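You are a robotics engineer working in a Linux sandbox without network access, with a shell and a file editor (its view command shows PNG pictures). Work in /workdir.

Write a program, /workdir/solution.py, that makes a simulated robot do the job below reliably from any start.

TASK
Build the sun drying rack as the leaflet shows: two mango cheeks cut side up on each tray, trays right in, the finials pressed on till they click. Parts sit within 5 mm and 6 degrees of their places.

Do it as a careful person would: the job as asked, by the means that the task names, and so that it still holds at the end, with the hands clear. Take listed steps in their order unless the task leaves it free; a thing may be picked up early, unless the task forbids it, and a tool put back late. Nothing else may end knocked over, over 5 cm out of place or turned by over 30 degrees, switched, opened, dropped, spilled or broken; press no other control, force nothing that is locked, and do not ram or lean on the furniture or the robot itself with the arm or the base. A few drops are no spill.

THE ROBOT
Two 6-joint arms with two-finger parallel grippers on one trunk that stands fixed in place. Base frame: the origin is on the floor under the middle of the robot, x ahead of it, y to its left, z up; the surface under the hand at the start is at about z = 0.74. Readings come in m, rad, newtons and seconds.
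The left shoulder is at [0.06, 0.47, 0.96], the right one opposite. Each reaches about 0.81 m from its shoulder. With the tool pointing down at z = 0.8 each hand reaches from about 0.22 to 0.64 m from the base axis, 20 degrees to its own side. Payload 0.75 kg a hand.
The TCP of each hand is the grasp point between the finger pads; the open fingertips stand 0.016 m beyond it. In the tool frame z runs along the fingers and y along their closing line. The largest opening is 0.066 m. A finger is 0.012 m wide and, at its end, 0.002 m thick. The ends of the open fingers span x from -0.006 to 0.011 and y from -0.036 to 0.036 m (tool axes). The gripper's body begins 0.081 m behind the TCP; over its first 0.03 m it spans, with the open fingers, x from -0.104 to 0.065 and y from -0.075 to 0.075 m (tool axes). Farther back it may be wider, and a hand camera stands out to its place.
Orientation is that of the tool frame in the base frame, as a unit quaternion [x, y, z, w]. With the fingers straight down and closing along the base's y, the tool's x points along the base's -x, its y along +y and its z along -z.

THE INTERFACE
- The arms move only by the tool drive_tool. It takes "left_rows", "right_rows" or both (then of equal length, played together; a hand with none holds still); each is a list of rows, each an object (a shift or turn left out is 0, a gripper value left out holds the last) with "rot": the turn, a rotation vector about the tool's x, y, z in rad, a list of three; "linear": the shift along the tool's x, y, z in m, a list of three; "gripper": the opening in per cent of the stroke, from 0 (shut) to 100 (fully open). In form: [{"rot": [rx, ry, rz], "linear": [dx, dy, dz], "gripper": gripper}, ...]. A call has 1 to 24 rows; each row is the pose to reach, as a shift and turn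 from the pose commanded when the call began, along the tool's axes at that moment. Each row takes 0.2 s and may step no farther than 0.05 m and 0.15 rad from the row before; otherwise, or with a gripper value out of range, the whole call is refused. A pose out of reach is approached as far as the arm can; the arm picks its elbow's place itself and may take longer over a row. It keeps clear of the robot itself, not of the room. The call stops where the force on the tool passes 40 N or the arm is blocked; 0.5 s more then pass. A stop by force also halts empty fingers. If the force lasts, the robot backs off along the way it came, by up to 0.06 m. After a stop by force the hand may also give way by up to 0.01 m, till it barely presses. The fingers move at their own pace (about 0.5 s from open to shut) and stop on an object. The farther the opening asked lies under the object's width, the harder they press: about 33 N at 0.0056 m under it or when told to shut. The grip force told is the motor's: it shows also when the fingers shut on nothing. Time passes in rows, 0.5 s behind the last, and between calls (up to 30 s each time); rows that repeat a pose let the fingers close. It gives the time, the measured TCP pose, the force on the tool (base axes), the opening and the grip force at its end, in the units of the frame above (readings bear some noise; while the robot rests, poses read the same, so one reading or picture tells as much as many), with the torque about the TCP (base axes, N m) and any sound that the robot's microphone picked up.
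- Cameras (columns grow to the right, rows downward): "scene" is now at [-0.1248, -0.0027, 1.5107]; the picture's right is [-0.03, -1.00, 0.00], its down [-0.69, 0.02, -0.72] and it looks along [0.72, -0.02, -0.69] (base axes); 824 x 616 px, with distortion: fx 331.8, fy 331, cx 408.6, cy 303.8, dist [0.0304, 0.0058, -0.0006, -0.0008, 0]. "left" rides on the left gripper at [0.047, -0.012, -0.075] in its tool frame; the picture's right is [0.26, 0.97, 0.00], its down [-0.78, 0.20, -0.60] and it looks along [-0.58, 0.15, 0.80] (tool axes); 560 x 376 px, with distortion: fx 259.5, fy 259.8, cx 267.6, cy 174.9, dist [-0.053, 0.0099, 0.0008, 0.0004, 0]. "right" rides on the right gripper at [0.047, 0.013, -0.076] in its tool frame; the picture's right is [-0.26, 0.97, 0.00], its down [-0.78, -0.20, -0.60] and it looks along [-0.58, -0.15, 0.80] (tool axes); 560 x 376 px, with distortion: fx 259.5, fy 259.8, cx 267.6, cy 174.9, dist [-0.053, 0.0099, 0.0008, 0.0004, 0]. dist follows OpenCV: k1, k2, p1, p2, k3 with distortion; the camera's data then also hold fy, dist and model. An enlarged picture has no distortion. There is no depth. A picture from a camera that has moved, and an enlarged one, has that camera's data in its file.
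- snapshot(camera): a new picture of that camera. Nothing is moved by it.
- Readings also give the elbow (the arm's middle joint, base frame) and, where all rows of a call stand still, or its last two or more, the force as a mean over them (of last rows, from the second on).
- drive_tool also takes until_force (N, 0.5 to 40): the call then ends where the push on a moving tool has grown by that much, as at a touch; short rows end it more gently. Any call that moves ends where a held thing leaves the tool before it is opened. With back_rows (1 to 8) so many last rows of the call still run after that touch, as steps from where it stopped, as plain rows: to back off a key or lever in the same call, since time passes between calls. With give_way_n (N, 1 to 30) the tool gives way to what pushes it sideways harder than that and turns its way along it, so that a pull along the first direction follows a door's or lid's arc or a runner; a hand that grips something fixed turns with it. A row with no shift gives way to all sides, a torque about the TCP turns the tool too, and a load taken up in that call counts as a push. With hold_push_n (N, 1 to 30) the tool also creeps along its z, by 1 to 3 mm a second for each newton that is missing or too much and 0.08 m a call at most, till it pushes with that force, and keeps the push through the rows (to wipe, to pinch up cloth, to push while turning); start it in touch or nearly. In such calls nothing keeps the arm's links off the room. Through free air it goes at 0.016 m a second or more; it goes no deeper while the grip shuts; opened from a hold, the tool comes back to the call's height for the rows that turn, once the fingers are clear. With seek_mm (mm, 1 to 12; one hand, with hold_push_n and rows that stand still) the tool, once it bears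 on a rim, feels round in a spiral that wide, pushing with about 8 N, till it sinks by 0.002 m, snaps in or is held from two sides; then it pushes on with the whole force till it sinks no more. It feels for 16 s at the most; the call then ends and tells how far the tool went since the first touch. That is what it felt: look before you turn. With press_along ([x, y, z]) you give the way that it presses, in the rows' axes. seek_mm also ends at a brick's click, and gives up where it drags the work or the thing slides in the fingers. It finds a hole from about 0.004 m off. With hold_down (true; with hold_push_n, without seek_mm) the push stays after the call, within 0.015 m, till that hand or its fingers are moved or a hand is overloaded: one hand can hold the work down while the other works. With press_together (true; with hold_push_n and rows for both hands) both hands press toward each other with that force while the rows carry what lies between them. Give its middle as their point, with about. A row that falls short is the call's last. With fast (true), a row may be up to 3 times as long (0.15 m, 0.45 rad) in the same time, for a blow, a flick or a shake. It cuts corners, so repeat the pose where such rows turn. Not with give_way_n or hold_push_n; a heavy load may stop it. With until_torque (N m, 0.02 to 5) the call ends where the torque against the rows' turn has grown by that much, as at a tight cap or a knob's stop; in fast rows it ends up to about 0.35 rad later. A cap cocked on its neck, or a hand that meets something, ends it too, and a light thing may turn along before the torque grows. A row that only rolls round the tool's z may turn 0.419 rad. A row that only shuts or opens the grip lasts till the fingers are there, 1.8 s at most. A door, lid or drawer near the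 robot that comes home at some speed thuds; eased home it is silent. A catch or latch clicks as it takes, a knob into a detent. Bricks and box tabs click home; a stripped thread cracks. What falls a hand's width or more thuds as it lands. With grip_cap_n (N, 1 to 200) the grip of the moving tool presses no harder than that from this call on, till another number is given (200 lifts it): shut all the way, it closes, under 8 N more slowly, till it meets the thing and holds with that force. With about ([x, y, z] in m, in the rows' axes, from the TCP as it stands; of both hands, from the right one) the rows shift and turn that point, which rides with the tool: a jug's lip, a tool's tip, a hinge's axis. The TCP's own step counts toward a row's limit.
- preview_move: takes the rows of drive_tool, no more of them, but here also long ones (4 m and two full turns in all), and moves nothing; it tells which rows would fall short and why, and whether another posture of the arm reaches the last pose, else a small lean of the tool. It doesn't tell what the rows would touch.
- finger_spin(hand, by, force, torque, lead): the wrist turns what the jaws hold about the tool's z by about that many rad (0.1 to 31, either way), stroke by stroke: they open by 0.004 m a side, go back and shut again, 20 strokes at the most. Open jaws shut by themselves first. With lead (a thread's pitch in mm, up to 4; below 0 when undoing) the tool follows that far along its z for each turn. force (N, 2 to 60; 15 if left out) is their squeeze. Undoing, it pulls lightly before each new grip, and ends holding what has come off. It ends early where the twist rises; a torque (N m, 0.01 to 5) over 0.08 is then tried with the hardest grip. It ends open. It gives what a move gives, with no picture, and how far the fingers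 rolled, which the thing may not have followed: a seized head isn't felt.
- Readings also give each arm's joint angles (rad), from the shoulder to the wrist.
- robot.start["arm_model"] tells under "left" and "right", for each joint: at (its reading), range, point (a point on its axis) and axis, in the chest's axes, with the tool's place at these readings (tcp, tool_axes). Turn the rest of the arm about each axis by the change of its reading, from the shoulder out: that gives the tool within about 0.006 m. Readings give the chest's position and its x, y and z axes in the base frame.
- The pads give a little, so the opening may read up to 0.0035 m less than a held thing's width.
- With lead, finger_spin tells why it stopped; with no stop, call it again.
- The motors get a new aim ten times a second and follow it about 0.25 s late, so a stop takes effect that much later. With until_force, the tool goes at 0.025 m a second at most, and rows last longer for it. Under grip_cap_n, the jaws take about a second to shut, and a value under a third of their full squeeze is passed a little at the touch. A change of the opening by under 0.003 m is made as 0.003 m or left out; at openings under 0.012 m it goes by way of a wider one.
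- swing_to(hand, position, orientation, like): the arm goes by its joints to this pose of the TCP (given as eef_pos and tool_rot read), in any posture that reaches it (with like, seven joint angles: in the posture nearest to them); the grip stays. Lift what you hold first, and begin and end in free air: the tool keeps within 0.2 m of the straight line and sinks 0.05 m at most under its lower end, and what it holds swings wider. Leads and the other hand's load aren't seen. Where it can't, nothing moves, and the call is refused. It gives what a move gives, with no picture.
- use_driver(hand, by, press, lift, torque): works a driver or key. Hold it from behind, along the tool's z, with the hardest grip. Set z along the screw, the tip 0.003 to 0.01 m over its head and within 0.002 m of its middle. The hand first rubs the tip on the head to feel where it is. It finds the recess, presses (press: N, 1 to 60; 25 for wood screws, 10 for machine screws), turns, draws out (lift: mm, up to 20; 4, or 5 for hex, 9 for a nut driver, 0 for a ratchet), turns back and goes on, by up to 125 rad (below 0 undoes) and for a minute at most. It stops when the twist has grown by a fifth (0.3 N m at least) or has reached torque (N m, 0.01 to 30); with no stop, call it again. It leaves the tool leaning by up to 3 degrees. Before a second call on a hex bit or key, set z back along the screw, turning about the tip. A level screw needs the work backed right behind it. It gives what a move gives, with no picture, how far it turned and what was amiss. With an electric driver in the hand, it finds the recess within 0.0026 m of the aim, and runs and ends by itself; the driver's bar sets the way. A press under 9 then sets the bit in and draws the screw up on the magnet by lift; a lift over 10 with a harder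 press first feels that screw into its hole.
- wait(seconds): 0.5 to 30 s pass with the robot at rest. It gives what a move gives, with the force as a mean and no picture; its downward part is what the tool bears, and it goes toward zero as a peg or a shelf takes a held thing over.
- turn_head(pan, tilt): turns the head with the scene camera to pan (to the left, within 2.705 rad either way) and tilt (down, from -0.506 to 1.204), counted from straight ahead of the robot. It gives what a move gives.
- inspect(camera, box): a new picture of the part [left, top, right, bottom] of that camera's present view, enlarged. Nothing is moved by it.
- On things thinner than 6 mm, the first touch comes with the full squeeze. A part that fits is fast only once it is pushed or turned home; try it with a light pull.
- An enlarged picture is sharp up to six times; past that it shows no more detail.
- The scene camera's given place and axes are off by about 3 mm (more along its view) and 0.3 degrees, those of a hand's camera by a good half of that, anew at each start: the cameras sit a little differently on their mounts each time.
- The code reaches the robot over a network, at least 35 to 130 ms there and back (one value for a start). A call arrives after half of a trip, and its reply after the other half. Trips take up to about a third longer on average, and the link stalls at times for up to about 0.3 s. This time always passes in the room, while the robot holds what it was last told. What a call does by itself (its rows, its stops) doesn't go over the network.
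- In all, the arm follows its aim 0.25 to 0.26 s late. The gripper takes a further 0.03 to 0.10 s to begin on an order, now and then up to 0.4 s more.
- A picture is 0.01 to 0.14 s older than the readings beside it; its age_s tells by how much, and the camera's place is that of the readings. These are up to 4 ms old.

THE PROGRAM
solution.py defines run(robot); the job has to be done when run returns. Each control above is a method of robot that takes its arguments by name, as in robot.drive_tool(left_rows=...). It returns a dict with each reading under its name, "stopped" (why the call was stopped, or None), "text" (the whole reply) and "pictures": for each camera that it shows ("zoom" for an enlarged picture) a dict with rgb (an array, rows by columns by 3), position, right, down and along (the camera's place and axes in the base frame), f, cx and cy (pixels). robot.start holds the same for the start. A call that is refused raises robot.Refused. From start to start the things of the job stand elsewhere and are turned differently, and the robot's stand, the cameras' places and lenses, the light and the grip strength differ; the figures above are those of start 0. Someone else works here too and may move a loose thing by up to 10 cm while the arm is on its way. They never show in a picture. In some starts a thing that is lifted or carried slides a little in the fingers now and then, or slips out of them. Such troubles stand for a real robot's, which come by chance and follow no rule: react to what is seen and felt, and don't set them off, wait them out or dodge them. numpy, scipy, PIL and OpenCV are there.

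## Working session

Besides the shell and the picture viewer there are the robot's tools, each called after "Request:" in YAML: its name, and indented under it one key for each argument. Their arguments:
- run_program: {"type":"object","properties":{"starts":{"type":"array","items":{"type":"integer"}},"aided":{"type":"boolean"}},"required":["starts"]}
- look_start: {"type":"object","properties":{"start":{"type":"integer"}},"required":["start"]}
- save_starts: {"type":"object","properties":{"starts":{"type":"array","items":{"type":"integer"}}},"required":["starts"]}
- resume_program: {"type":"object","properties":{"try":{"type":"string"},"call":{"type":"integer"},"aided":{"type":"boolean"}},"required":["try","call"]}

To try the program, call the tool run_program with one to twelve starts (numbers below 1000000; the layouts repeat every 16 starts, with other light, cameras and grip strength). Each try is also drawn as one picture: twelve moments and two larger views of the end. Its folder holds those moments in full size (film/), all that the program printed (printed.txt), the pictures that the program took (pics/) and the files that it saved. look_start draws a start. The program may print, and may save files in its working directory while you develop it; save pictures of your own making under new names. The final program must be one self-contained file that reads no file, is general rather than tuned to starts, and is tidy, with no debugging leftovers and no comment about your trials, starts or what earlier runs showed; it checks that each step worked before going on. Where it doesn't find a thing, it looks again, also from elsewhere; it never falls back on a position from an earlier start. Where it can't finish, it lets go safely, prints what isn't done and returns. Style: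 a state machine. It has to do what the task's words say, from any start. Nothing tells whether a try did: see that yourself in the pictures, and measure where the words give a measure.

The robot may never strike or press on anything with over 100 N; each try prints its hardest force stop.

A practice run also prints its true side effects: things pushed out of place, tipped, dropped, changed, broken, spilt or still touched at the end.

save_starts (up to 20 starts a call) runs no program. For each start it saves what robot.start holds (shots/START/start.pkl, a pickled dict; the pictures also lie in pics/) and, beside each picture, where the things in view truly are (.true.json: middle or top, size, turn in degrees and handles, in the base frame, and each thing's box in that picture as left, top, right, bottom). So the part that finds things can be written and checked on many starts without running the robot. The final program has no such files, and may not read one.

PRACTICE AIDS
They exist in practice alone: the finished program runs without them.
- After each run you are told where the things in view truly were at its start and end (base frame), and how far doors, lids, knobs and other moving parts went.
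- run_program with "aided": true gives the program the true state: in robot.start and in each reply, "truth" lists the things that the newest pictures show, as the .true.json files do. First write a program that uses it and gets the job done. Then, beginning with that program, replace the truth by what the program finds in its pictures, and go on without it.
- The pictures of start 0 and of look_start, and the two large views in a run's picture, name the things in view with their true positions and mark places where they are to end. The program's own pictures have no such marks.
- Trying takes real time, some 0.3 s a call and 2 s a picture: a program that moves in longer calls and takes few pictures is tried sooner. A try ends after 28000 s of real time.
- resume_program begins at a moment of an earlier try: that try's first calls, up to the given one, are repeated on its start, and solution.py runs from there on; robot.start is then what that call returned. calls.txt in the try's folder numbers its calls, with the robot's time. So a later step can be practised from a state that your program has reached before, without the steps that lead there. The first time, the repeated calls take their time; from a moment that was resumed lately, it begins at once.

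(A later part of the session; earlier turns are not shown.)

```bash
cd /workdir && cat src/f_skills.py
```

```text
# ---------------------------------------------------------------- handling parts

# The spread of a part's pose in the fingers (tool axes).
IN_HAND = np.array([0.003, 0.0015, 0.003, 0.03, 0.06, 0.03])
GRIP_FORCE = {"cheek": 4}
FULL_FORCE = 200
# The least bend of the elbow that leaves reach for corrections.
ELBOW_AT_GOAL = 0.64


class Grasp:
    """A tool pose in a part's frame: point lies depth behind the fingertips and below their middle line (all in mm)."""

    def __init__(self, point, R, depth, width, cost=0.0, slack=14, below=0):
        self.T = pose(R, np.array(point) / 1000) @ shift(-0.002 - below / 1000, 0, depth / 1000 - 0.016)
        self.width, self.cost = width / 1000, cost
        self.opening = min(STROKE, (width + slack) / 1000)


def make_grasps():
    leans = [(lean, spin) for lean in range(-60, 61, 5) for spin in (0, 180)]
    return {
        "pin": [Grasp((-46, 0, 175), fingers(yaw, lean), 7, 7.4, abs(lean - 40) / 40 + abs(yaw - 20) / 60)
                for yaw in range(0, 61, 10) for lean in range(30, 76, 5)],
        "rung": [Grasp((0, 0, 154), fingers(0, lean, spin), 11, 14, abs(lean) / 60) for lean, spin in leans],
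        "tray": [Grasp((-57.5, 0, 11), fingers(0, lean, spin), 6 - abs(lean) / 30, 20, abs(lean - 20) / 100 + spin / 400)
                 for lean, spin in leans],
        "cheek": [Grasp((x, 0, 20), fingers(0, lean, spin), 8, width, abs(lean) / 40 + abs(x) / 10, 12)
                  for x, width in ((0, 42), (13, 41), (-13, 41), (22, 37), (-22, 37)) for lean, spin in leans
                  if not x or lean % 15 == 0],
        "roof": [Grasp((0, 0, 21), fingers(yaw, lean, spin), 7 - abs(lean) / 30, width, abs(lean) / 100, 12)
                 for lean, spin in leans for yaw, width in ((0, 48), (90, 13))],
        "finial": [Grasp((0, 0, 13.5), fingers(yaw, lean), 6 - lean / 30, 20, lean / 60)
                   for yaw in range(0, 360, 15) for lean in (0, 15, 30, 40, 45, 50, 54, 57, 66, 75)],
        "finial top": [Grasp((0, 0, 20), fingers(yaw, lean), 15, 0, abs(lean - 70) / 10, 0, 10.7)
                       for yaw in range(0, 360, 15) for lean in (62, 66, 70, 74)],
    }


GRASPS = make_grasps()
Plan = namedtuple("Plan", "cost arm grasp here there")


def corners(part, T=None):
    low, high = part.shape.low.min(0), part.shape.high.max(0)
    return apply(part.T if T is None else T, [np.where([i & 1, i & 2, i & 4], high, low) for i in range(8)])


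def strain(q):
    """A cost for postures that are nearly stretched or have a nearly straight wrist."""
    return max(0, 0.8 - q[2]) * 6 + max(0, 0.3 - q[4]) * 6


def footprint(image, shape, T, corner):
    """Draws what the shape at T covers from above into a map with that corner."""
    cells = (apply(T, shape.points)[:, :2] - corner) / MAP_STEP
    return cv2.fillConvexPoly(image, cv2.convexHull(np.round(cells[:, ::-1]).astype(np.int32)), 1)


class Hands(World):
    """Picking up, carrying, watching and putting down."""

    # -- choosing how

    def reach_cost(self, arm, part, T, grasp, elbow=0.5):
        """What it costs to hold the part by the grasp at T and above it, with the elbow bent that much; may be infinite."""
        qs = []
        for up in (0, 0.025):
            qs.append(arm.joints_for(shift(z=up) @ T @ grasp.T))
            if qs[-1] is None or qs[-1][2] < elbow or np.any((qs[-1] < JOINT_LOW + 0.12) | (qs[-1] > JOINT_HIGH - 0.04)):
                return np.inf
        balls = arm.balls(qs[0], grasp.opening)
        body, moving = balls[2 * len(FINGER_BALLS):], (part, *self.riders(part))
        gap = min(self.gap(body, moving), part.shape.distance(apply(inv(T), body[:, :3]), body[:, 3], 1),
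                  self.gap(balls, (*moving, *self.all("mat"))) + 0.003)
        return max(strain(q) for q in qs) + max(0, 0.010 - gap) * 100 if gap > 0.002 else np.inf

    def options(self, part, T, grasps=None, elbow=0.5):
        """Every way to hold the part at T, the cheapest first."""
        plans = (Plan(grasp.cost + self.reach_cost(arm, part, T, grasp, elbow), arm, grasp, T, T)
                 for arm in (self.right, self.left) for grasp in grasps or GRASPS[part.kind])
        return sorted((plan for plan in plans if plan.cost < np.inf), key=lambda plan: plan.cost)

    def cheapest(self, part, plans, T):
        """The cheapest of the plans whose hold also serves with the part at T and on the way between, or None."""
        best, least = None, np.inf
        for cost, arm, grasp, here, _ in plans:
            for there in part.like_poses(T) if cost < least else ():
                turn = abs(yaw_of(inv(here) @ there))
                total = cost + 0.1 * turn + self.reach_cost(arm, part, there, grasp) if turn < rad(170) else np.inf
                if (total < least and arm.line(*(shift(z=0.025) @ P @ grasp.T for P in (here, there)), inv(grasp.T))
                        and all(self.approach(arm, part, P, grasp) is not None for P in (here, there))):
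                    best, least = Plan(total, arm, grasp, here, there), total
        return best

    def plan(self, part, goal, grasps=None):
        """How to take the part from where it is (there) to the goal (here) in one grip, or None."""
        return self.cheapest(part, self.options(part, goal, grasps, ELBOW_AT_GOAL), part.T)

    def free_places(self, part, turn_step, towards, keep_off=(), margin=0.012):
        """Clear poses on the mat for the part, those that lie on the way from it towards a point first."""
        taken = 1 - footprint(np.zeros(MAP_SIZE, np.uint8), SHAPES["mat"], self.base.T, MAP_CORNER)
        for other in (*self.parts, *keep_off):
            if other is not part and other.kind != "mat":
                footprint(taken, other.shape, other.T, MAP_CORNER)
        clear = cv2.distanceTransform(1 - taken, cv2.DIST_L2, 5) * MAP_STEP
        found = []
        for yaw in yaw_of(self.base.T) + rad(np.arange(0, 360 / part.symmetry, turn_step)):
            outline = footprint(np.zeros((121, 121), np.uint8), part.shape, planar(0, 0, 0, yaw), -60 * MAP_STEP)
            cells = cv2.erode(clear, outline).reshape(26, 10, 52, 10).transpose(0, 2, 1, 3).reshape(26, 52, 100)
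            for i, j in np.argwhere(cells.max(2) >= margin):
                at = MAP_CORNER + MAP_STEP * (np.array([i, j]) * 10 + divmod(cells[i, j].argmax(), 10))
                detour = norm(at - part.at[:2]) + 1.5 * norm(at - towards[:2])
                found.append((detour - 8 * min(cells[i, j].max(), 0.03), planar(*at, MAT_Z, yaw)))
        return [T for _, T in sorted(found, key=lambda item: item[0])]

    def stopover(self, part, goal, grasps=None, suits=lambda first, second: True):
        """Plans from where the part is to a free spot where it can change grips, and from the goal back to that spot."""
        starts, ends, found = self.options(part, part.T, grasps), self.options(part, goal, grasps, ELBOW_AT_GOAL), []
        perches = [roof.T @ shift(0, y, 0.009) for roof in self.racked("roof") for y in (0.065, -0.065) if part.kind == "finial"]
        for spot in self.free_places(part, 30, goal[:3, 3]) + perches:
            second = self.cheapest(part, ends, spot)
            first = second and self.cheapest(part, [plan for plan in starts if suits(plan, second)], spot)
            if first:
                found.append((first.cost + second.cost + 0.05 * len(found), first, second))
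                if len(found) > 10:
                    break
        if not found:
            raise Trouble(f"no way to bring the {part.kind} to its place")
        return min(found, key=lambda item: item[0])[1:]

    # -- taking and leaving

    def fetch(self, part, goal):
        """Lifts the part with a grip that serves at the goal, after setting it down once if it needs that."""
        plan = self.plan(part, goal)
        if not plan:
            self.move(part, self.stopover(part, goal)[0])
            plan = self.plan(part, goal)
        if not plan:
            raise Trouble(f"no grip on the {part.kind} serves")
        part.T = plan.there
        self.pick(plan.arm, part, plan.grasp)
        self.lift(plan.arm, 0.028)
        return plan.arm

    def move(self, part, plan):
        self.pick(plan.arm, part, plan.grasp)
        self.lift(plan.arm, 0.028)
        self.set_down(plan.arm, plan.there)

    def move_aside(self, parts, keep_off):
        """Sets one of the parts down on a free place."""
        for allowance in (1, np.inf):
            for part in parts:
                starts = self.options(part, part.T)
                for spot in self.free_places(part, 45, part.at, keep_off)[:150] if starts else ():
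                    plan = self.cheapest(part, starts, spot)
                    if plan and plan.cost < starts[0].cost + allowance:
                        return self.move(part, plan)
        raise Trouble(f"a {parts[0].kind} can't be moved out of the way")

    def approach(self, arm, part, T, grasp):
        """The pose that the fingers come from to the part at T: back along the tool and above it. None if there is no room."""
        tool, ignore = T @ grasp.T, (part, *self.riders(part), *self.all("mat"))
        for up, back in ((0.016, 0.026), (0.03, 0.01), (0.006, 0.035), (0.035, 0), (0.024, 0)):
            near = shift(z=up) @ tool @ shift(z=-back)
            path = arm.line(near, tool)
            if path and min(self.gap(arm.balls(q, grasp.opening), ignore) for q in path) > -0.002:
                return near

    def pick(self, arm, part, grasp):
        """Closes the fingers on the part, after one more look from close by."""
        near = self.approach(arm, part, part.T, grasp)
        if near is None:
            raise Trouble(f"no room to reach the {part.kind}")
        self.make_way(arm, part.T @ grasp.T)
        self.travel(arm, near, grasp.opening)
        log("pick", part.kind, arm.hand, "grasp", mm(grasp.T))
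        self.recheck(part, self.picture(arm))
        T = part.T @ grasp.T
        arm.slide(between(T, arm.tool(arm.goal), 0.5), 0.05)
        arm.settle(between(T, arm.tool(arm.goal), 1), 0.002, tries=1)
        arm.slide(T, 0.03)
        arm.settle(T, 0.002, tries=2)
        log("  at grasp", mm(inv(T) @ arm.tool()))
        self.close_on(arm, part, grasp)

    def close_on(self, arm, part, grasp):
        """Shuts the fingers and notes how the part lies in them: they centre it and turn it along their pads."""
        riders = {rider: inv(part.T) @ rider.T for rider in self.riders(part)}
        arm.set_fingers(0, GRIP_FORCE.get(part.kind, FULL_FORCE))
        log("  closed", arm.opening, arm.reply[arm.hand + "_gripper_force"], mm(inv(part.T @ grasp.T) @ arm.tool()))
        if abs(arm.opening + 0.0015 - grasp.width) > 0.004:
            arm.set_fingers(grasp.opening)
            raise Trouble(f"the fingers missed the {part.kind}", part, *riders)
        grip = twist(untwist(inv(arm.tool()) @ part.T @ grasp.T) * [1, 0, 1, 0.5, 1, 0.5]) @ inv(grasp.T)
        arm.load, arm.width = {part: grip, **{rider: grip @ T for rider, T in riders.items()}}, arm.opening
        arm.origin, arm.grasp, arm.snapped = part.T, grasp, False
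        arm.carry_along()

    def make_way(self, arm, T):
        """Sends the other arm to rest if it is near the arm with its tool at T."""
        q = arm.joints_for(T)
        if q is not None and apart(arm.balls(q, STROKE), self.other(arm).balls()) < 0.07:
            self.rest(self.other(arm))

    @staticmethod
    def move_held(arm, T, speed=0.05, **options):
        """Moves the held part straight to T."""
        arm.slide(T @ inv(arm.grip), speed, **options)

    def lift(self, arm, height):
        self.move_held(arm, shift(z=height) @ arm.tool(arm.goal) @ arm.grip)

    def carry(self, arm, T):
        self.make_way(arm, T @ inv(arm.grip))
        self.travel(arm, T @ inv(arm.grip), speed=0.11)

    def lower(self, arm, T, onto=None):
        """Carries the held part over T, checks the grip and the part that it goes onto, and lowers it till it bears."""
        self.carry(arm, shift(z=0.02) @ T)
        view = self.picture(arm)
        self.measure(arm, [view], {})
        if onto:
            T = inv(onto.T) @ T
            self.recheck(onto, view)
            T = onto.T @ T
        self.move_held(arm, shift(z=0.006) @ T, 0.04)
        arm.settle(shift(z=0.006) @ T @ inv(arm.grip), 0.0015, arm.grip)
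        self.move_held(arm, shift(z=-0.0005) @ T, 0.025, free=False)
        log("  lowered", mm(inv(T) @ arm.held.T), arm.reply[arm.hand + "_wrist_force"])

    def put_down(self, arm, T, onto=None):
        part = arm.held
        self.lower(arm, T, onto)
        self.release(arm, planar(*part.at[:2], T[2, 3], yaw_of(part.T)))
        self.recheck(part, self.picture(arm))
        log("  put", mm(inv(T) @ part.T))

    def set_down(self, arm, T):
        if T[2, 3] < MAT_Z + 0.01:
            self.check_bare(self.other(arm), arm.held, T)
        self.put_down(arm, T)

    def put_back(self, arm):
        """Sets the held part down where it was taken from, or else on a free place that this grip can reach."""
        part, grasp = arm.held, copy(arm.grasp)
        grasp.T = inv(arm.grip)
        spots = [arm.origin] * (tilt_of(arm.origin) < 0.05 and arm.origin[2, 3] < MAT_Z + 0.003)
        for T in spots + [T for spot in self.free_places(part, 30, arm.origin[:3, 3]) for T in part.like_poses(spot)]:
            if self.reach_cost(arm, part, T, grasp, 0.6) < np.inf and arm.line(arm.tool(), shift(z=0.02) @ T @ grasp.T, arm.grip):
                arm.origin = shift(z=1) @ T
                return self.set_down(arm, T)
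        raise Trouble(f"there is no place to set the {part.kind} down")

    def recheck(self, part, view):
        """Touches up the place of a part that lies at rest, and makes sure that it is still there."""
        before, riders = part.T, self.riders(part)
        count, share = self.locate([view], {part: AT_REST, **{rider: AT_REST / 3 for rider in riders}})
        log("  recheck", self.robot.n, part.kind, count, round(share, 2), mm(inv(before) @ part.T))
        if share < 0.5 and count >= 12:
            raise Trouble(f"the {part.kind} is not where it was", part, *riders)

    def check_bare(self, eye, part, T):
        """Makes sure that nothing has come to lie on the mat where the part is to stand at T."""
        cells = np.argwhere(footprint(np.zeros(MAP_SIZE, np.uint8), part.shape, T, MAP_CORNER))
        points = np.c_[MAP_CORNER + MAP_STEP * cells, np.full(len(cells), MAT_Z)]
        try:
            view = self.views_from_home(eye, corners(part, T))[0]
        except Trouble:
            return
        self.locate([view])
        for known in self.all("base", *KIT):
            view.cover(corners(known), 0.004)
        strange = points[view.sees(points) & (norm(view.colours_at(view.project(points))[:, 1:], axis=1) > 0.22)]
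        log("  bare", self.robot.n, len(points), view.sees(points).sum(), len(strange))
        if len(strange) > 25:
            suspects = [other for other in self.loose(*KIT) if other is not part and norm(other.at - strange.mean(0)) < 0.17]
            raise Trouble("something has been moved", *suspects)

    def release(self, arm, T, slack=0.008):
        """Leaves the held part at T: opens the fingers a little and draws them off."""
        settling = T @ inv(arm.held.T)
        for part in arm.load:
            part.T = settling @ part.T
        arm.load = {}
        arm.set_fingers(min(STROKE, arm.width + slack), FULL_FORCE)
        self.back_off(arm, (0.016, 0.022), (0.026, 0.005), (0.006, 0.03))

    @staticmethod
    def back_off(arm, *steps, **options):
        """Takes the first of the steps (up, and back along the tool) that is in reach."""
        for up, back in steps:
            away = shift(z=up) @ arm.tool() @ shift(z=-back)
            if arm.line(arm.tool(arm.goal), away):
                return arm.slide(away, 0.05, **options)

    # -- watching

    def measure(self, arm, views, free):
        """Fits what the arm holds to the views. With nothing else free, the grip is only touched up."""
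        part, before = arm.held, arm.held.T
        arm.carry_along()
        count, share = self.locate(views, {part: adjoint(inv(arm.grip)) * IN_HAND * (1 if free else 0.2), **free})
        arm.note_load(arm.load)
        log("  measure", self.robot.n, count, round(share, 2), "moved", mm(inv(before) @ part.T), "bias", mm(inv(arm.tool()) @ inv(arm.bias) @ arm.tool()), *(("base", mm(inv(self.all("mat")[0].T) @ self.base.T)) if free else ()))
        if share < 0.35 and count > 20:
            raise Trouble(f"the {part.kind} is not seen in the fingers")

    def watch(self, arm, points, sights=()):
        """Measures how the held part lies, with its own hand's camera and the other one's; from new sights, the rack too."""
        views = self.views_of(self.other(arm), points, sights) + [self.picture(arm)]
        self.measure(arm, views, {part: AT_REST / 3 for part in (self.base, *self.riders(arm.held)) if sights})

    def align(self, arm, onto, place, points, within, about=np.eye(4)):
        """Brings the held part, or the frame about in it, to a place that is counted from the part onto."""
        miss = 0
        for _ in range(5):
            self.move_held(arm, onto.T @ place)
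            arm.settle(onto.T @ place @ inv(arm.grip), 0.7 * within, arm.grip @ about)
            self.watch(arm, points)
            log("  align", mm(inv(onto.T @ place) @ arm.held.T), [mm(inv(self.base.T) @ l.T) for l in self.racked("ladder")])
            before, miss = miss, arm.miss(onto.T @ place @ inv(arm.grip), arm.grip @ about)
            if miss < within:
                break
            if min(before, miss) > 0.0045:
                raise Trouble(f"something holds up the {arm.held.kind}")
```

```bash
cd /workdir && cat src/g_build.py src/h_job.py src/z_dev.py src/x5.py
```

```text
# ---------------------------------------------------------------- the leaflet's steps

# Places in the base's frame, and the cheeks' places in a tray's frame.
LADDER_PLACES = [planar(0, 0.065, 0.010), planar(0, -0.065, 0.010, np.pi)]
TRAY_PLACES = [shift(-0.017, 0, 0.038 + 0.046 * level) for level in range(3)]
ROOF_PLACE = shift(z=0.174)
FINIAL_PLACES = [shift(x, y, 0.184) for x in (0.046, -0.046) for y in (-0.065, 0.065)]
LOADING_PLACE = shift(x=-0.167)
CHEEK_PLACES = [shift(0.0165, y, 0.004) for y in (0.027, -0.027)]
BASE_TOP, PIN_TOP = 0.023, 0.195
# The spread of each kind's pose in its place.
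PLAY = {"ladder": np.array([0.0015, 0.0015, 0.003, 0.015, 0.015, 0.01]),
        "tray": np.array([0.004, 0.001, 0.0005, 0.003, 0.003, 0.01]),
        "roof": np.array([0.0015, 0.0015, 0.003, 0.015, 0.015, 0.01]),
        "finial": np.array([0.001, 0.001, 0.003, 0.01, 0.01, 0])}
PRESS_FORCES = (16, 24, 30)


class Builder(Hands):
    """The single steps of the assembly."""

    def __init__(self, robot):
        super().__init__(robot)
        self.clicked = set()

    def find(self, kind, T, *limits):
        """The part of this kind that lies at T, or None."""
        return next((part for part in self.all(kind) if part.is_at(T, *limits)), None)

    def nearest(self, kind, T):
        if not self.loose(kind):
            raise Trouble(f"a {kind} lies where it can't be taken from")
        return min(self.loose(kind), key=lambda part: norm(part.at - T[:3, 3]))

    def hover(self, arm, place, offset, distance, *lines):
        """Brings the held part near its place, and the other camera to sight lines (heading, elevation) on it.

        Returns the points that are worth watching."""
        self.carry(arm, self.base.T @ offset @ place)
        points = np.r_[corners(arm.held), corners(arm.held, self.base.T @ place)]
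        self.watch(arm, points, [(SIDE[arm.hand] * heading, elevation, distance) for heading, elevation in lines])
        return points

    def enter(self, arm, onto, place, mates, points):
        """Lowers the held part past the place where its mates (pegs or holes) meet those of the part onto."""
        for _ in range(4):
            self.align(arm, onto, shift(z=0.003) @ place, points, 0.0011, shift(*np.mean(mates, 0)))
            self.move_held(arm, onto.T @ shift(z=-0.008) @ place, 0.02, free=False)
            self.watch(arm, points)
            log("  entered", mm(inv(onto.T @ place) @ arm.held.T), arm.reply[arm.hand + "_wrist_force"])
            if (apply(arm.held.T, mates) - apply(onto.T @ place, mates))[:, 2].max() < -0.0035:
                return
            self.lift(arm, 0.010)
        raise Trouble(f"the {arm.held.kind} does not go into its place")

    def leave_at(self, arm, place, points):
        """Lets the held part go, and looks with both cameras whether it is in its place."""
        part = arm.held
        self.release(arm, self.base.T @ place, 0.012)
        count, share = self.locate([self.picture(self.other(arm), points), self.picture(arm)], {part: PLAY[part.kind]})
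        log("  confirm", self.robot.n, part.kind, count, round(share, 2), mm(inv(self.base.T @ place) @ part.T))
        if share < 0.4 or not part.is_at(self.base.T @ place):
            raise Trouble(f"the {part.kind} is not in its place")

    # -- ladders

    def fetch_ladder(self, ladder, goal):
        """Lifts a ladder. One that has to turn round is stood on the mat half way, between the loosened fingers."""
        plan = self.plan(ladder, goal, GRASPS["pin"] + GRASPS["rung"])
        if plan:
            self.pick(plan.arm, ladder, plan.grasp)
            self.lift(plan.arm, 0.028)
            return plan.arm

        def swings(first, second):
            same = first.arm is second.arm and first.grasp.T[:3, 1] @ second.grasp.T[:3, 1] > 0.9
            return same and first.arm.line(second.there @ first.grasp.T, second.there @ second.grasp.T)

        first, second = self.stopover(ladder, goal, GRASPS["rung"], swings)
        arm = first.arm
        log("turn via", mm(inv(self.base.T) @ first.there), mm(first.grasp.T), mm(second.grasp.T))
        self.pick(arm, ladder, first.grasp)
        self.lift(arm, 0.028)
        self.lower(arm, first.there)
        arm.load = {}
        arm.set_fingers(arm.width + 0.005)
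        ladder.T = planar(*ladder.at[:2], MAT_Z, yaw_of(ladder.T))
        arm.slide(ladder.T @ second.grasp.T, 0.07)
        arm.settle(ladder.T @ second.grasp.T, 0.002)
        self.close_on(arm, ladder, second.grasp)
        self.lift(arm, 0.028)
        return arm

    def stand_ladder(self, place):
        goal = self.base.T @ place
        arm = self.holder() or self.fetch_ladder(self.find("ladder", goal, 0.04, 30) or self.nearest("ladder", goal), goal)
        lines = ((15, 20), (70, 20)) if place[1, 3] * SIDE[arm.hand] < 0 else ((0, 30), (32, 18))
        points = self.hover(arm, place, shift(z=0.024), 0.28, *lines)
        self.enter(arm, self.base, shift(z=BASE_TOP - place[2, 3]) @ place, [-0.046 * EX, 0.046 * EX], points)
        self.move_held(arm, self.base.T @ shift(z=-0.001) @ place, 0.02, free=False)
        self.leave_at(arm, place, points)

    # -- trays and cheeks

    def in_the_way(self):
        """The small parts that lie on the loading place."""
        area = Part("tray", self.base.T @ LOADING_PLACE)
        found = []
        for part in self.loose("cheek") + self.loose("finial"):
            balls = placed(inv(area.T) @ part.T, part.shape.balls) * [1, 1, 0, 0]
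            if area.shape.distance(balls[:, :3], balls[:, 3], 1) < 0.010:
                found.append(part)
        return found, area

    def tray_on(self, place):
        """The tray that lies on these ledges, however far in, or None."""
        offsets = ((tray, apply(inv(self.base.T @ place), tray.at) + 0.05 * EX) for tray in self.all("tray"))
        return next((tray for tray, offset in offsets if np.all(np.abs(offset) < (0.07, 0.02, 0.018))), None)

    def bring_tray(self, tray):
        place = self.base.T @ LOADING_PLACE
        self.set_down(self.fetch(tray, place), place)

    def slide_in(self, tray, place):
        """Takes the tray by its knob and slides it along the ledges till its front bar meets the posts."""
        if not self.plan(tray, self.base.T @ place):
            self.bring_tray(tray)
        arm = self.fetch(tray, self.base.T @ place)
        points = self.hover(arm, place, shift(-0.127, 0, 0.003), 0.26, (40, 40), (80, 15))
        self.align(arm, self.base, place @ shift(-0.115, 0, 0.003), points, 0.0016, shift(x=0.065))
        for x, z in ((-0.075, 0.003), (-0.012, 0.002), (0, 0.0005), (0.0005, 0)):
            self.move_held(arm, self.base.T @ place @ shift(x, 0, z), 0.04, free=False)
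            self.watch(arm, points)
            depth = apply(inv(self.base.T @ place), tray.at)[0]
            log("  in", x, mm(inv(self.base.T @ place) @ tray.T), arm.reply[arm.hand + "_wrist_force"])
            if depth < x - 0.008:
                raise Trouble("the tray sticks")
            if depth > -0.0015:
                break
        self.leave_at(arm, place, points)

    def draw_out(self, tray):
        """Draws the tray out of the rack and sets it on the loading place."""
        place = self.base.T @ LOADING_PLACE
        plan = self.plan(tray, place)
        if not plan:
            raise Trouble("the tray's knob is out of reach")
        self.check_bare(self.other(plan.arm), tray, place)
        self.pick(plan.arm, tray, plan.grasp)
        plan.arm.origin = place
        self.move_held(plan.arm, tray.T @ shift(-0.004, 0, 0.003), 0.03, free=False)
        self.withdraw(plan.arm)
        self.put_down(plan.arm, place)

    def withdraw(self, arm):
        """Takes the hand clear: with a tray that is between the ladders to the front, else upwards."""
        x, y, z = apply(inv(self.base.T), (arm.held or self.base).at)
        if arm.held in self.all("tray") and x > -0.135 and abs(y) < 0.02 and z > BASE_TOP:
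            self.move_held(arm, self.base.T @ shift(-0.177, 0, z + 0.001), 0.05, free=False)
        else:
            self.back_off(arm, (0.03, 0), (0.02, 0.015), (0.01, 0.025), free=False)

    def lay_cheek(self, tray, place, cheek):
        self.put_down(self.fetch(cheek, tray.T @ place), tray.T @ place, tray)

    # -- roof and finials

    def ladder_at(self, side):
        """The ladder on the left (side > 0) or on the right, and the base's frame counted from it."""
        place = LADDER_PLACES[int(side < 0)]
        return self.find("ladder", self.base.T @ place), inv(place)

    def lay_roof(self):
        """The ladders may lean, so the roof is tipped and threaded onto the pins of one, then of the other."""
        arm = self.fetch(self.all("roof")[0], self.base.T @ ROOF_PLACE)
        first = SIDE[arm.hand]
        points = self.hover(arm, ROOF_PLACE, shift(z=0.036), 0.25, (65, 30))
        for side in (first, -first):
            ladder, frame = self.ladder_at(side)
            tipped = shift(0, 0.065 * side, PIN_TOP) @ pose(rx(rad(5) * -first)) @ shift(y=-0.065 * side)
            self.enter(arm, ladder, frame @ tipped, [(x, 0.065 * side, 0) for x in (-0.046, 0.046)], points)
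        self.move_held(arm, self.base.T @ shift(z=0.008) @ ROOF_PLACE, 0.02, free=False)
        self.move_held(arm, self.base.T @ ROOF_PLACE, 0.02, free=False)
        self.leave_at(arm, ROOF_PLACE, points)

    def finial_on(self, place):
        return self.find("finial", self.base.T @ shift(z=0.003) @ place, 0.008, 25)

    def set_finial(self, place):
        """Sets a finial on the pin, where it rests just short of its seat."""
        side = np.sign(place[1, 3])
        spare = [part for part in self.all("finial") if part not in map(self.finial_on, FINIAL_PLACES)]
        finial = max(spare, key=lambda part: part.at[2] + 0.1 * side * part.at[1])
        arm = self.fetch(finial, self.base.T @ place)
        points = self.hover(arm, place, shift(z=0.023), 0.20, (75, 20))
        ladder, frame = self.ladder_at(side)
        self.enter(arm, ladder, frame @ shift(z=PIN_TOP - place[2, 3]) @ place, [0 * EZ], points)
        if arm.snapped:
            self.clicked.add(finial)
        self.leave_at(arm, place, points)

    def press_finial(self, finial):
        """Presses on the finial's top with the shut fingers, harder and harder till it clicks."""
        plans = self.options(finial, finial.T, GRASPS["finial top"])
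        if not plans:
            raise Trouble("the top of the finial is out of reach")
        arm, grasp = plans[0].arm, plans[0].grasp
        self.make_way(arm, finial.T @ grasp.T)
        self.travel(arm, shift(z=0.018) @ finial.T @ grasp.T, 0)
        self.recheck(finial, self.picture(arm))
        T, arm.snapped = finial.T @ grasp.T, False
        log("press", arm.hand, mm(inv(self.base.T) @ T))
        arm.slide(shift(z=0.007) @ T, 0.04)
        arm.settle(shift(z=0.007) @ T, 0.0015)
        arm.slide(T, 0.02, free=False)
        for force in PRESS_FORCES:
            if not arm.snapped:
                arm.press(finial.at, force)
                log("  pressed", force, arm.snapped, mm(inv(T) @ arm.tool()), arm.reply[arm.hand + "_wrist_force"])
        if not arm.snapped:
            raise Trouble("the finial did not click")
        self.clicked.add(finial)
        self.back_off(arm, (0.02, 0.005), (0.012, 0.02))

    def check_rack(self):
        """Looks at the rack from both sides and measures anew how it stands and how far in its trays are."""
        points = np.r_[corners(self.base), corners(self.base, shift(z=0.18) @ self.base.T)]
        views = []
        for arm in (self.left, self.right):
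            with suppress(Trouble):
                self.rest(self.other(arm))
                views += self.views_of(arm, points, [(-SIDE[arm.hand] * heading, 28, 0.36) for heading in (15, 55)])
        if not views:
            raise Trouble("the rack can't be looked at")
        self.locate(views, {self.base: AT_REST})
        parts = self.racked("ladder", "tray", "roof", "finial")
        shares = fit(views, self.parts, {part: PLAY[part.kind] for part in parts}, (0.0003, 0.001), borne=self.borne)
        log("  rack", self.robot.n, mm(inv(self.all("mat")[0].T) @ self.base.T), [(p.kind, shares[p][0], round(float(shares[p][1]), 2), mm(inv(self.base.T) @ p.T)) for p in parts])
        gone = [part for part in parts if shares[part][0] > 25 and shares[part][1] < 0.3]
        if gone:
            raise Trouble(f"a {gone[0].kind} is no longer in the rack", *gone, *(r for part in gone for r in self.riders(part)))


# ---------------------------------------------------------------- the state machine

MOST_STEPS, MOST_TROUBLES_IN_A_ROW = 130, 7


class Job(Builder):
    """Each state is a method that does and checks one step; the next one follows from what the cameras last showed."""

    def __init__(self, robot):
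        super().__init__(robot)
        self.trouble, self.lost = None, []
        self.fitted = set()
        self.rack_in_doubt, self.rack_checked = False, False

    def next_state(self):
        """The method to run and its arguments, or None when the rack is finished."""
        if self.trouble:
            return self.recover,
        if not self.base:
            return self.survey,
        if self.rack_in_doubt:
            return self.check_rack,
        if self.holder() and self.holder().held.kind != "ladder":
            return self.put_back, self.holder()
        if self.missing():
            return self.search,
        for place in LADDER_PLACES:
            if not self.find("ladder", self.base.T @ place):
                return self.stand_ladder, place
        for level, place in enumerate(TRAY_PLACES):
            if not self.tray_done(place):
                return self.tray_state(level, place)
        if not self.find("roof", self.base.T @ ROOF_PLACE):
            return self.lay_roof,
        for place in FINIAL_PLACES:
            if not self.finial_on(place):
                return self.set_finial, place
            if self.finial_on(place) not in self.clicked:
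                return self.press_finial, self.finial_on(place)
        return None if self.rack_checked else (self.check_rack,)

    def tray_state(self, level, place):
        """A tray is fitted first, then drawn out to where the fingers have room for its cheeks, and slid in again."""
        blocking, area = self.in_the_way()
        if blocking:
            return self.move_aside, blocking, [area]
        if self.tray_on(place):
            self.fitted.add(level)
            return self.draw_out, self.tray_on(place)
        tray = self.nearest("tray", area.T)
        if level not in self.fitted or not self.empty_places(tray):
            return self.slide_in, tray, place
        if not tray.is_at(area.T, 0.012, 8):
            return self.bring_tray, tray
        astray = [cheek for cheek in self.riders(tray) if not any(cheek.is_at(T) for T in tray.T @ CHEEK_PLACES)]
        empty = self.empty_places(tray)
        if len(astray) > 1 or astray and not empty:
            return self.move_aside, astray, [area]
        cheek = astray[0] if astray else self.nearest("cheek", tray.T @ empty[0])
        return self.lay_cheek, tray, min(empty, key=lambda place: norm(apply(tray.T, place[:3, 3]) - cheek.at)), cheek

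    def empty_places(self, tray):
        return [place for place in CHEEK_PLACES if not self.find("cheek", tray.T @ place)]

    def tray_done(self, place):
        tray = self.find("tray", self.base.T @ place)
        return tray and not self.empty_places(tray)

    def search(self):
        lost, self.lost = self.lost, []
        self.look_again(lost)
        if self.missing():
            raise Trouble(f"a {self.missing()[0]} was not found")

    def recover(self):
        """Takes the hands clear of what they may touch, and forgets the parts that are lost."""
        for arm in (self.left, self.right):
            if self.base and np.all(np.abs(apply(inv(self.base.T), arm.tool()[:3, 3])) < (0.13, 0.12, 0.25)):
                self.rack_in_doubt = True
            if arm.held or self.gap(arm.balls()) < 0.02:
                with suppress(Trouble):
                    self.withdraw(arm)
        self.lost += self.trouble.lost
        self.parts = [part for part in self.parts if part not in self.lost]

    def undone(self):
        if not self.base:
            return ["the whole rack"]
        steps = [("a ladder", self.find("ladder", self.base.T @ place)) for place in LADDER_PLACES]
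        steps += [(f"tray {level + 1} with its cheeks", self.tray_done(place)) for level, place in enumerate(TRAY_PLACES)]
        steps += [("the roof", self.find("roof", self.base.T @ ROOF_PLACE))]
        steps += [("a finial", self.finial_on(place) in self.clicked) for place in FINIAL_PLACES]
        return [name for name, done in steps if not done]

    def finish(self):
        """Lets go of whatever is still held, takes the hands away and says what is not done."""
        for arm in 2 * (self.left, self.right):
            with suppress(Trouble):
                if arm.held:
                    self.put_back(arm)
                self.rest(arm)
        print("Not done: " + ", ".join(self.undone()) if self.undone() else "The rack is built.")

    def run(self):
        troubles = 0
        for _ in range(MOST_STEPS):
            action = None
            try:
                action, *arguments = self.next_state() or (None,)
                if not action or troubles > MOST_TROUBLES_IN_A_ROW and action != self.recover:
                    break
                checkpoint(self, action.__name__)
                action(*arguments)
                self.trouble = None
                troubles *= action in (self.recover, self.search, self.check_rack, self.put_back)
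            except Trouble as trouble:
                log("TROUBLE", self.robot.n, trouble); print("trouble", self.robot.n, getattr(action, "__name__", ""), str(trouble)[:90])
                self.trouble, troubles = trouble, troubles + 1
            self.rack_checked = action == self.check_rack
            self.rack_in_doubt &= not self.rack_checked
        self.finish()
# ---- development only
import pickle, time, zlib, base64, io, traceback
LOG, VIEWS, T0 = open("log.txt", "w"), [], time.time()
np.set_printoptions(precision=3, suppress=True, linewidth=200)
def log(*a):
    print(*a, file=LOG, flush=True)
def mm(T):
    v = untwist(T); return f"[{' '.join(f'{x*1e3:.1f}' for x in v[:3])} | {' '.join(f'{x:.1f}' for x in np.degrees(v[3:]))}]"
class Tap:
    def __init__(s, robot, first=0):
        s.robot, s.start, s.n, s.calls = robot, robot.start, first, []
    def __getattr__(s, name):
        def call(**kw):
            r = getattr(s.robot, name)(**kw); s.n += 1
            s.calls.append((s.n, name, kw, {k: v for k, v in r.items() if k != "pictures"}))
            extra = [x for x in r["text"].split("\n") if not x.startswith(("left_", "right_", "chest", "head", "t:")) and "joints allow" not in x]
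            if extra and name == "drive_tool": log("   #", s.n, r.get("t"), extra)
            return r
        return call
_picture = World.picture
def picture(self, arm, around=None):
    v = _picture(self, arm, around); v.n = self.robot.n; v.model = v.T; v.scene = None; VIEWS.append(v); return v
World.picture = picture
_fit = fit
def fit(views, scene, free, *a, **k):
    r = _fit(views, scene, free, *a, **k)
    for v in views: v.scene = [(p.kind, p.T.copy()) for p in scene]
    return r
def dump(tap):
    out = [dict(n=v.n, hand=v.arm.hand, q=v.q, T=v.T, model=v.model, white=v.white, scene=v.scene, cover=zlib.compress(v.covered.tobytes()),
                lens=dict(f=v.focal[0], fy=v.focal[1], cx=v.centre[0] + .5, cy=v.centre[1] + .5, dist=v.distortion)) for v in VIEWS]
    pickle.dump((out, tap.calls), open("log.pkl", "wb"))

def checkpoint(w, name):
    robots = [(o, o.robot) for o in (w, w.left, w.right)]
    tap = w.robot
    for o, _ in robots: o.robot = None
    class P(pickle.Pickler):
        def persistent_id(s, o):
            if isinstance(o, Shape): return ("shape", [k for k in SHAPES if SHAPES[k] is o][0])
            if isinstance(o, type) and o.__name__ in globals() and globals()[o.__name__] is o: return ("class", o.__name__)
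    b = io.BytesIO(); P(b).dump(w)
    for o, r in robots: o.robot = r
    open(f"ck_{tap.n:04d}_{name}.pkl", "wb").write(b.getvalue()); log("== checkpoint", tap.n, name, "t", max(w.right.reply["t"], w.left.reply["t"]), round(time.time() - T0))
def restore(robot, data, n):
    class U(pickle.Unpickler):
        def persistent_load(s, k): return SHAPES[k[1]] if k[0] == "shape" else globals()[k[1]]
    w = U(io.BytesIO(zlib.decompress(base64.b64decode(data)))).load(); tap = Tap(robot, n)
    for o in (w, w.left, w.right): o.robot = tap
    return w
RESUME = None
def run(robot):
    w = restore(robot, *RESUME) if RESUME else Job(Tap(robot)); tap = w.robot
    for k, v in dict(trouble=None, lost=[], clicked=set(), rack_in_doubt=False, rack_checked=False).items(): vars(w).setdefault(k, v)
    for a in (w.left, w.right): vars(a).setdefault("snapped", False); vars(a).setdefault("grasp", GRASPS["finial"][0])
    try:
        w.run()
    except Exception as e:
        print("ended by", repr(e)); log(traceback.format_exc())
    dump(tap)
```

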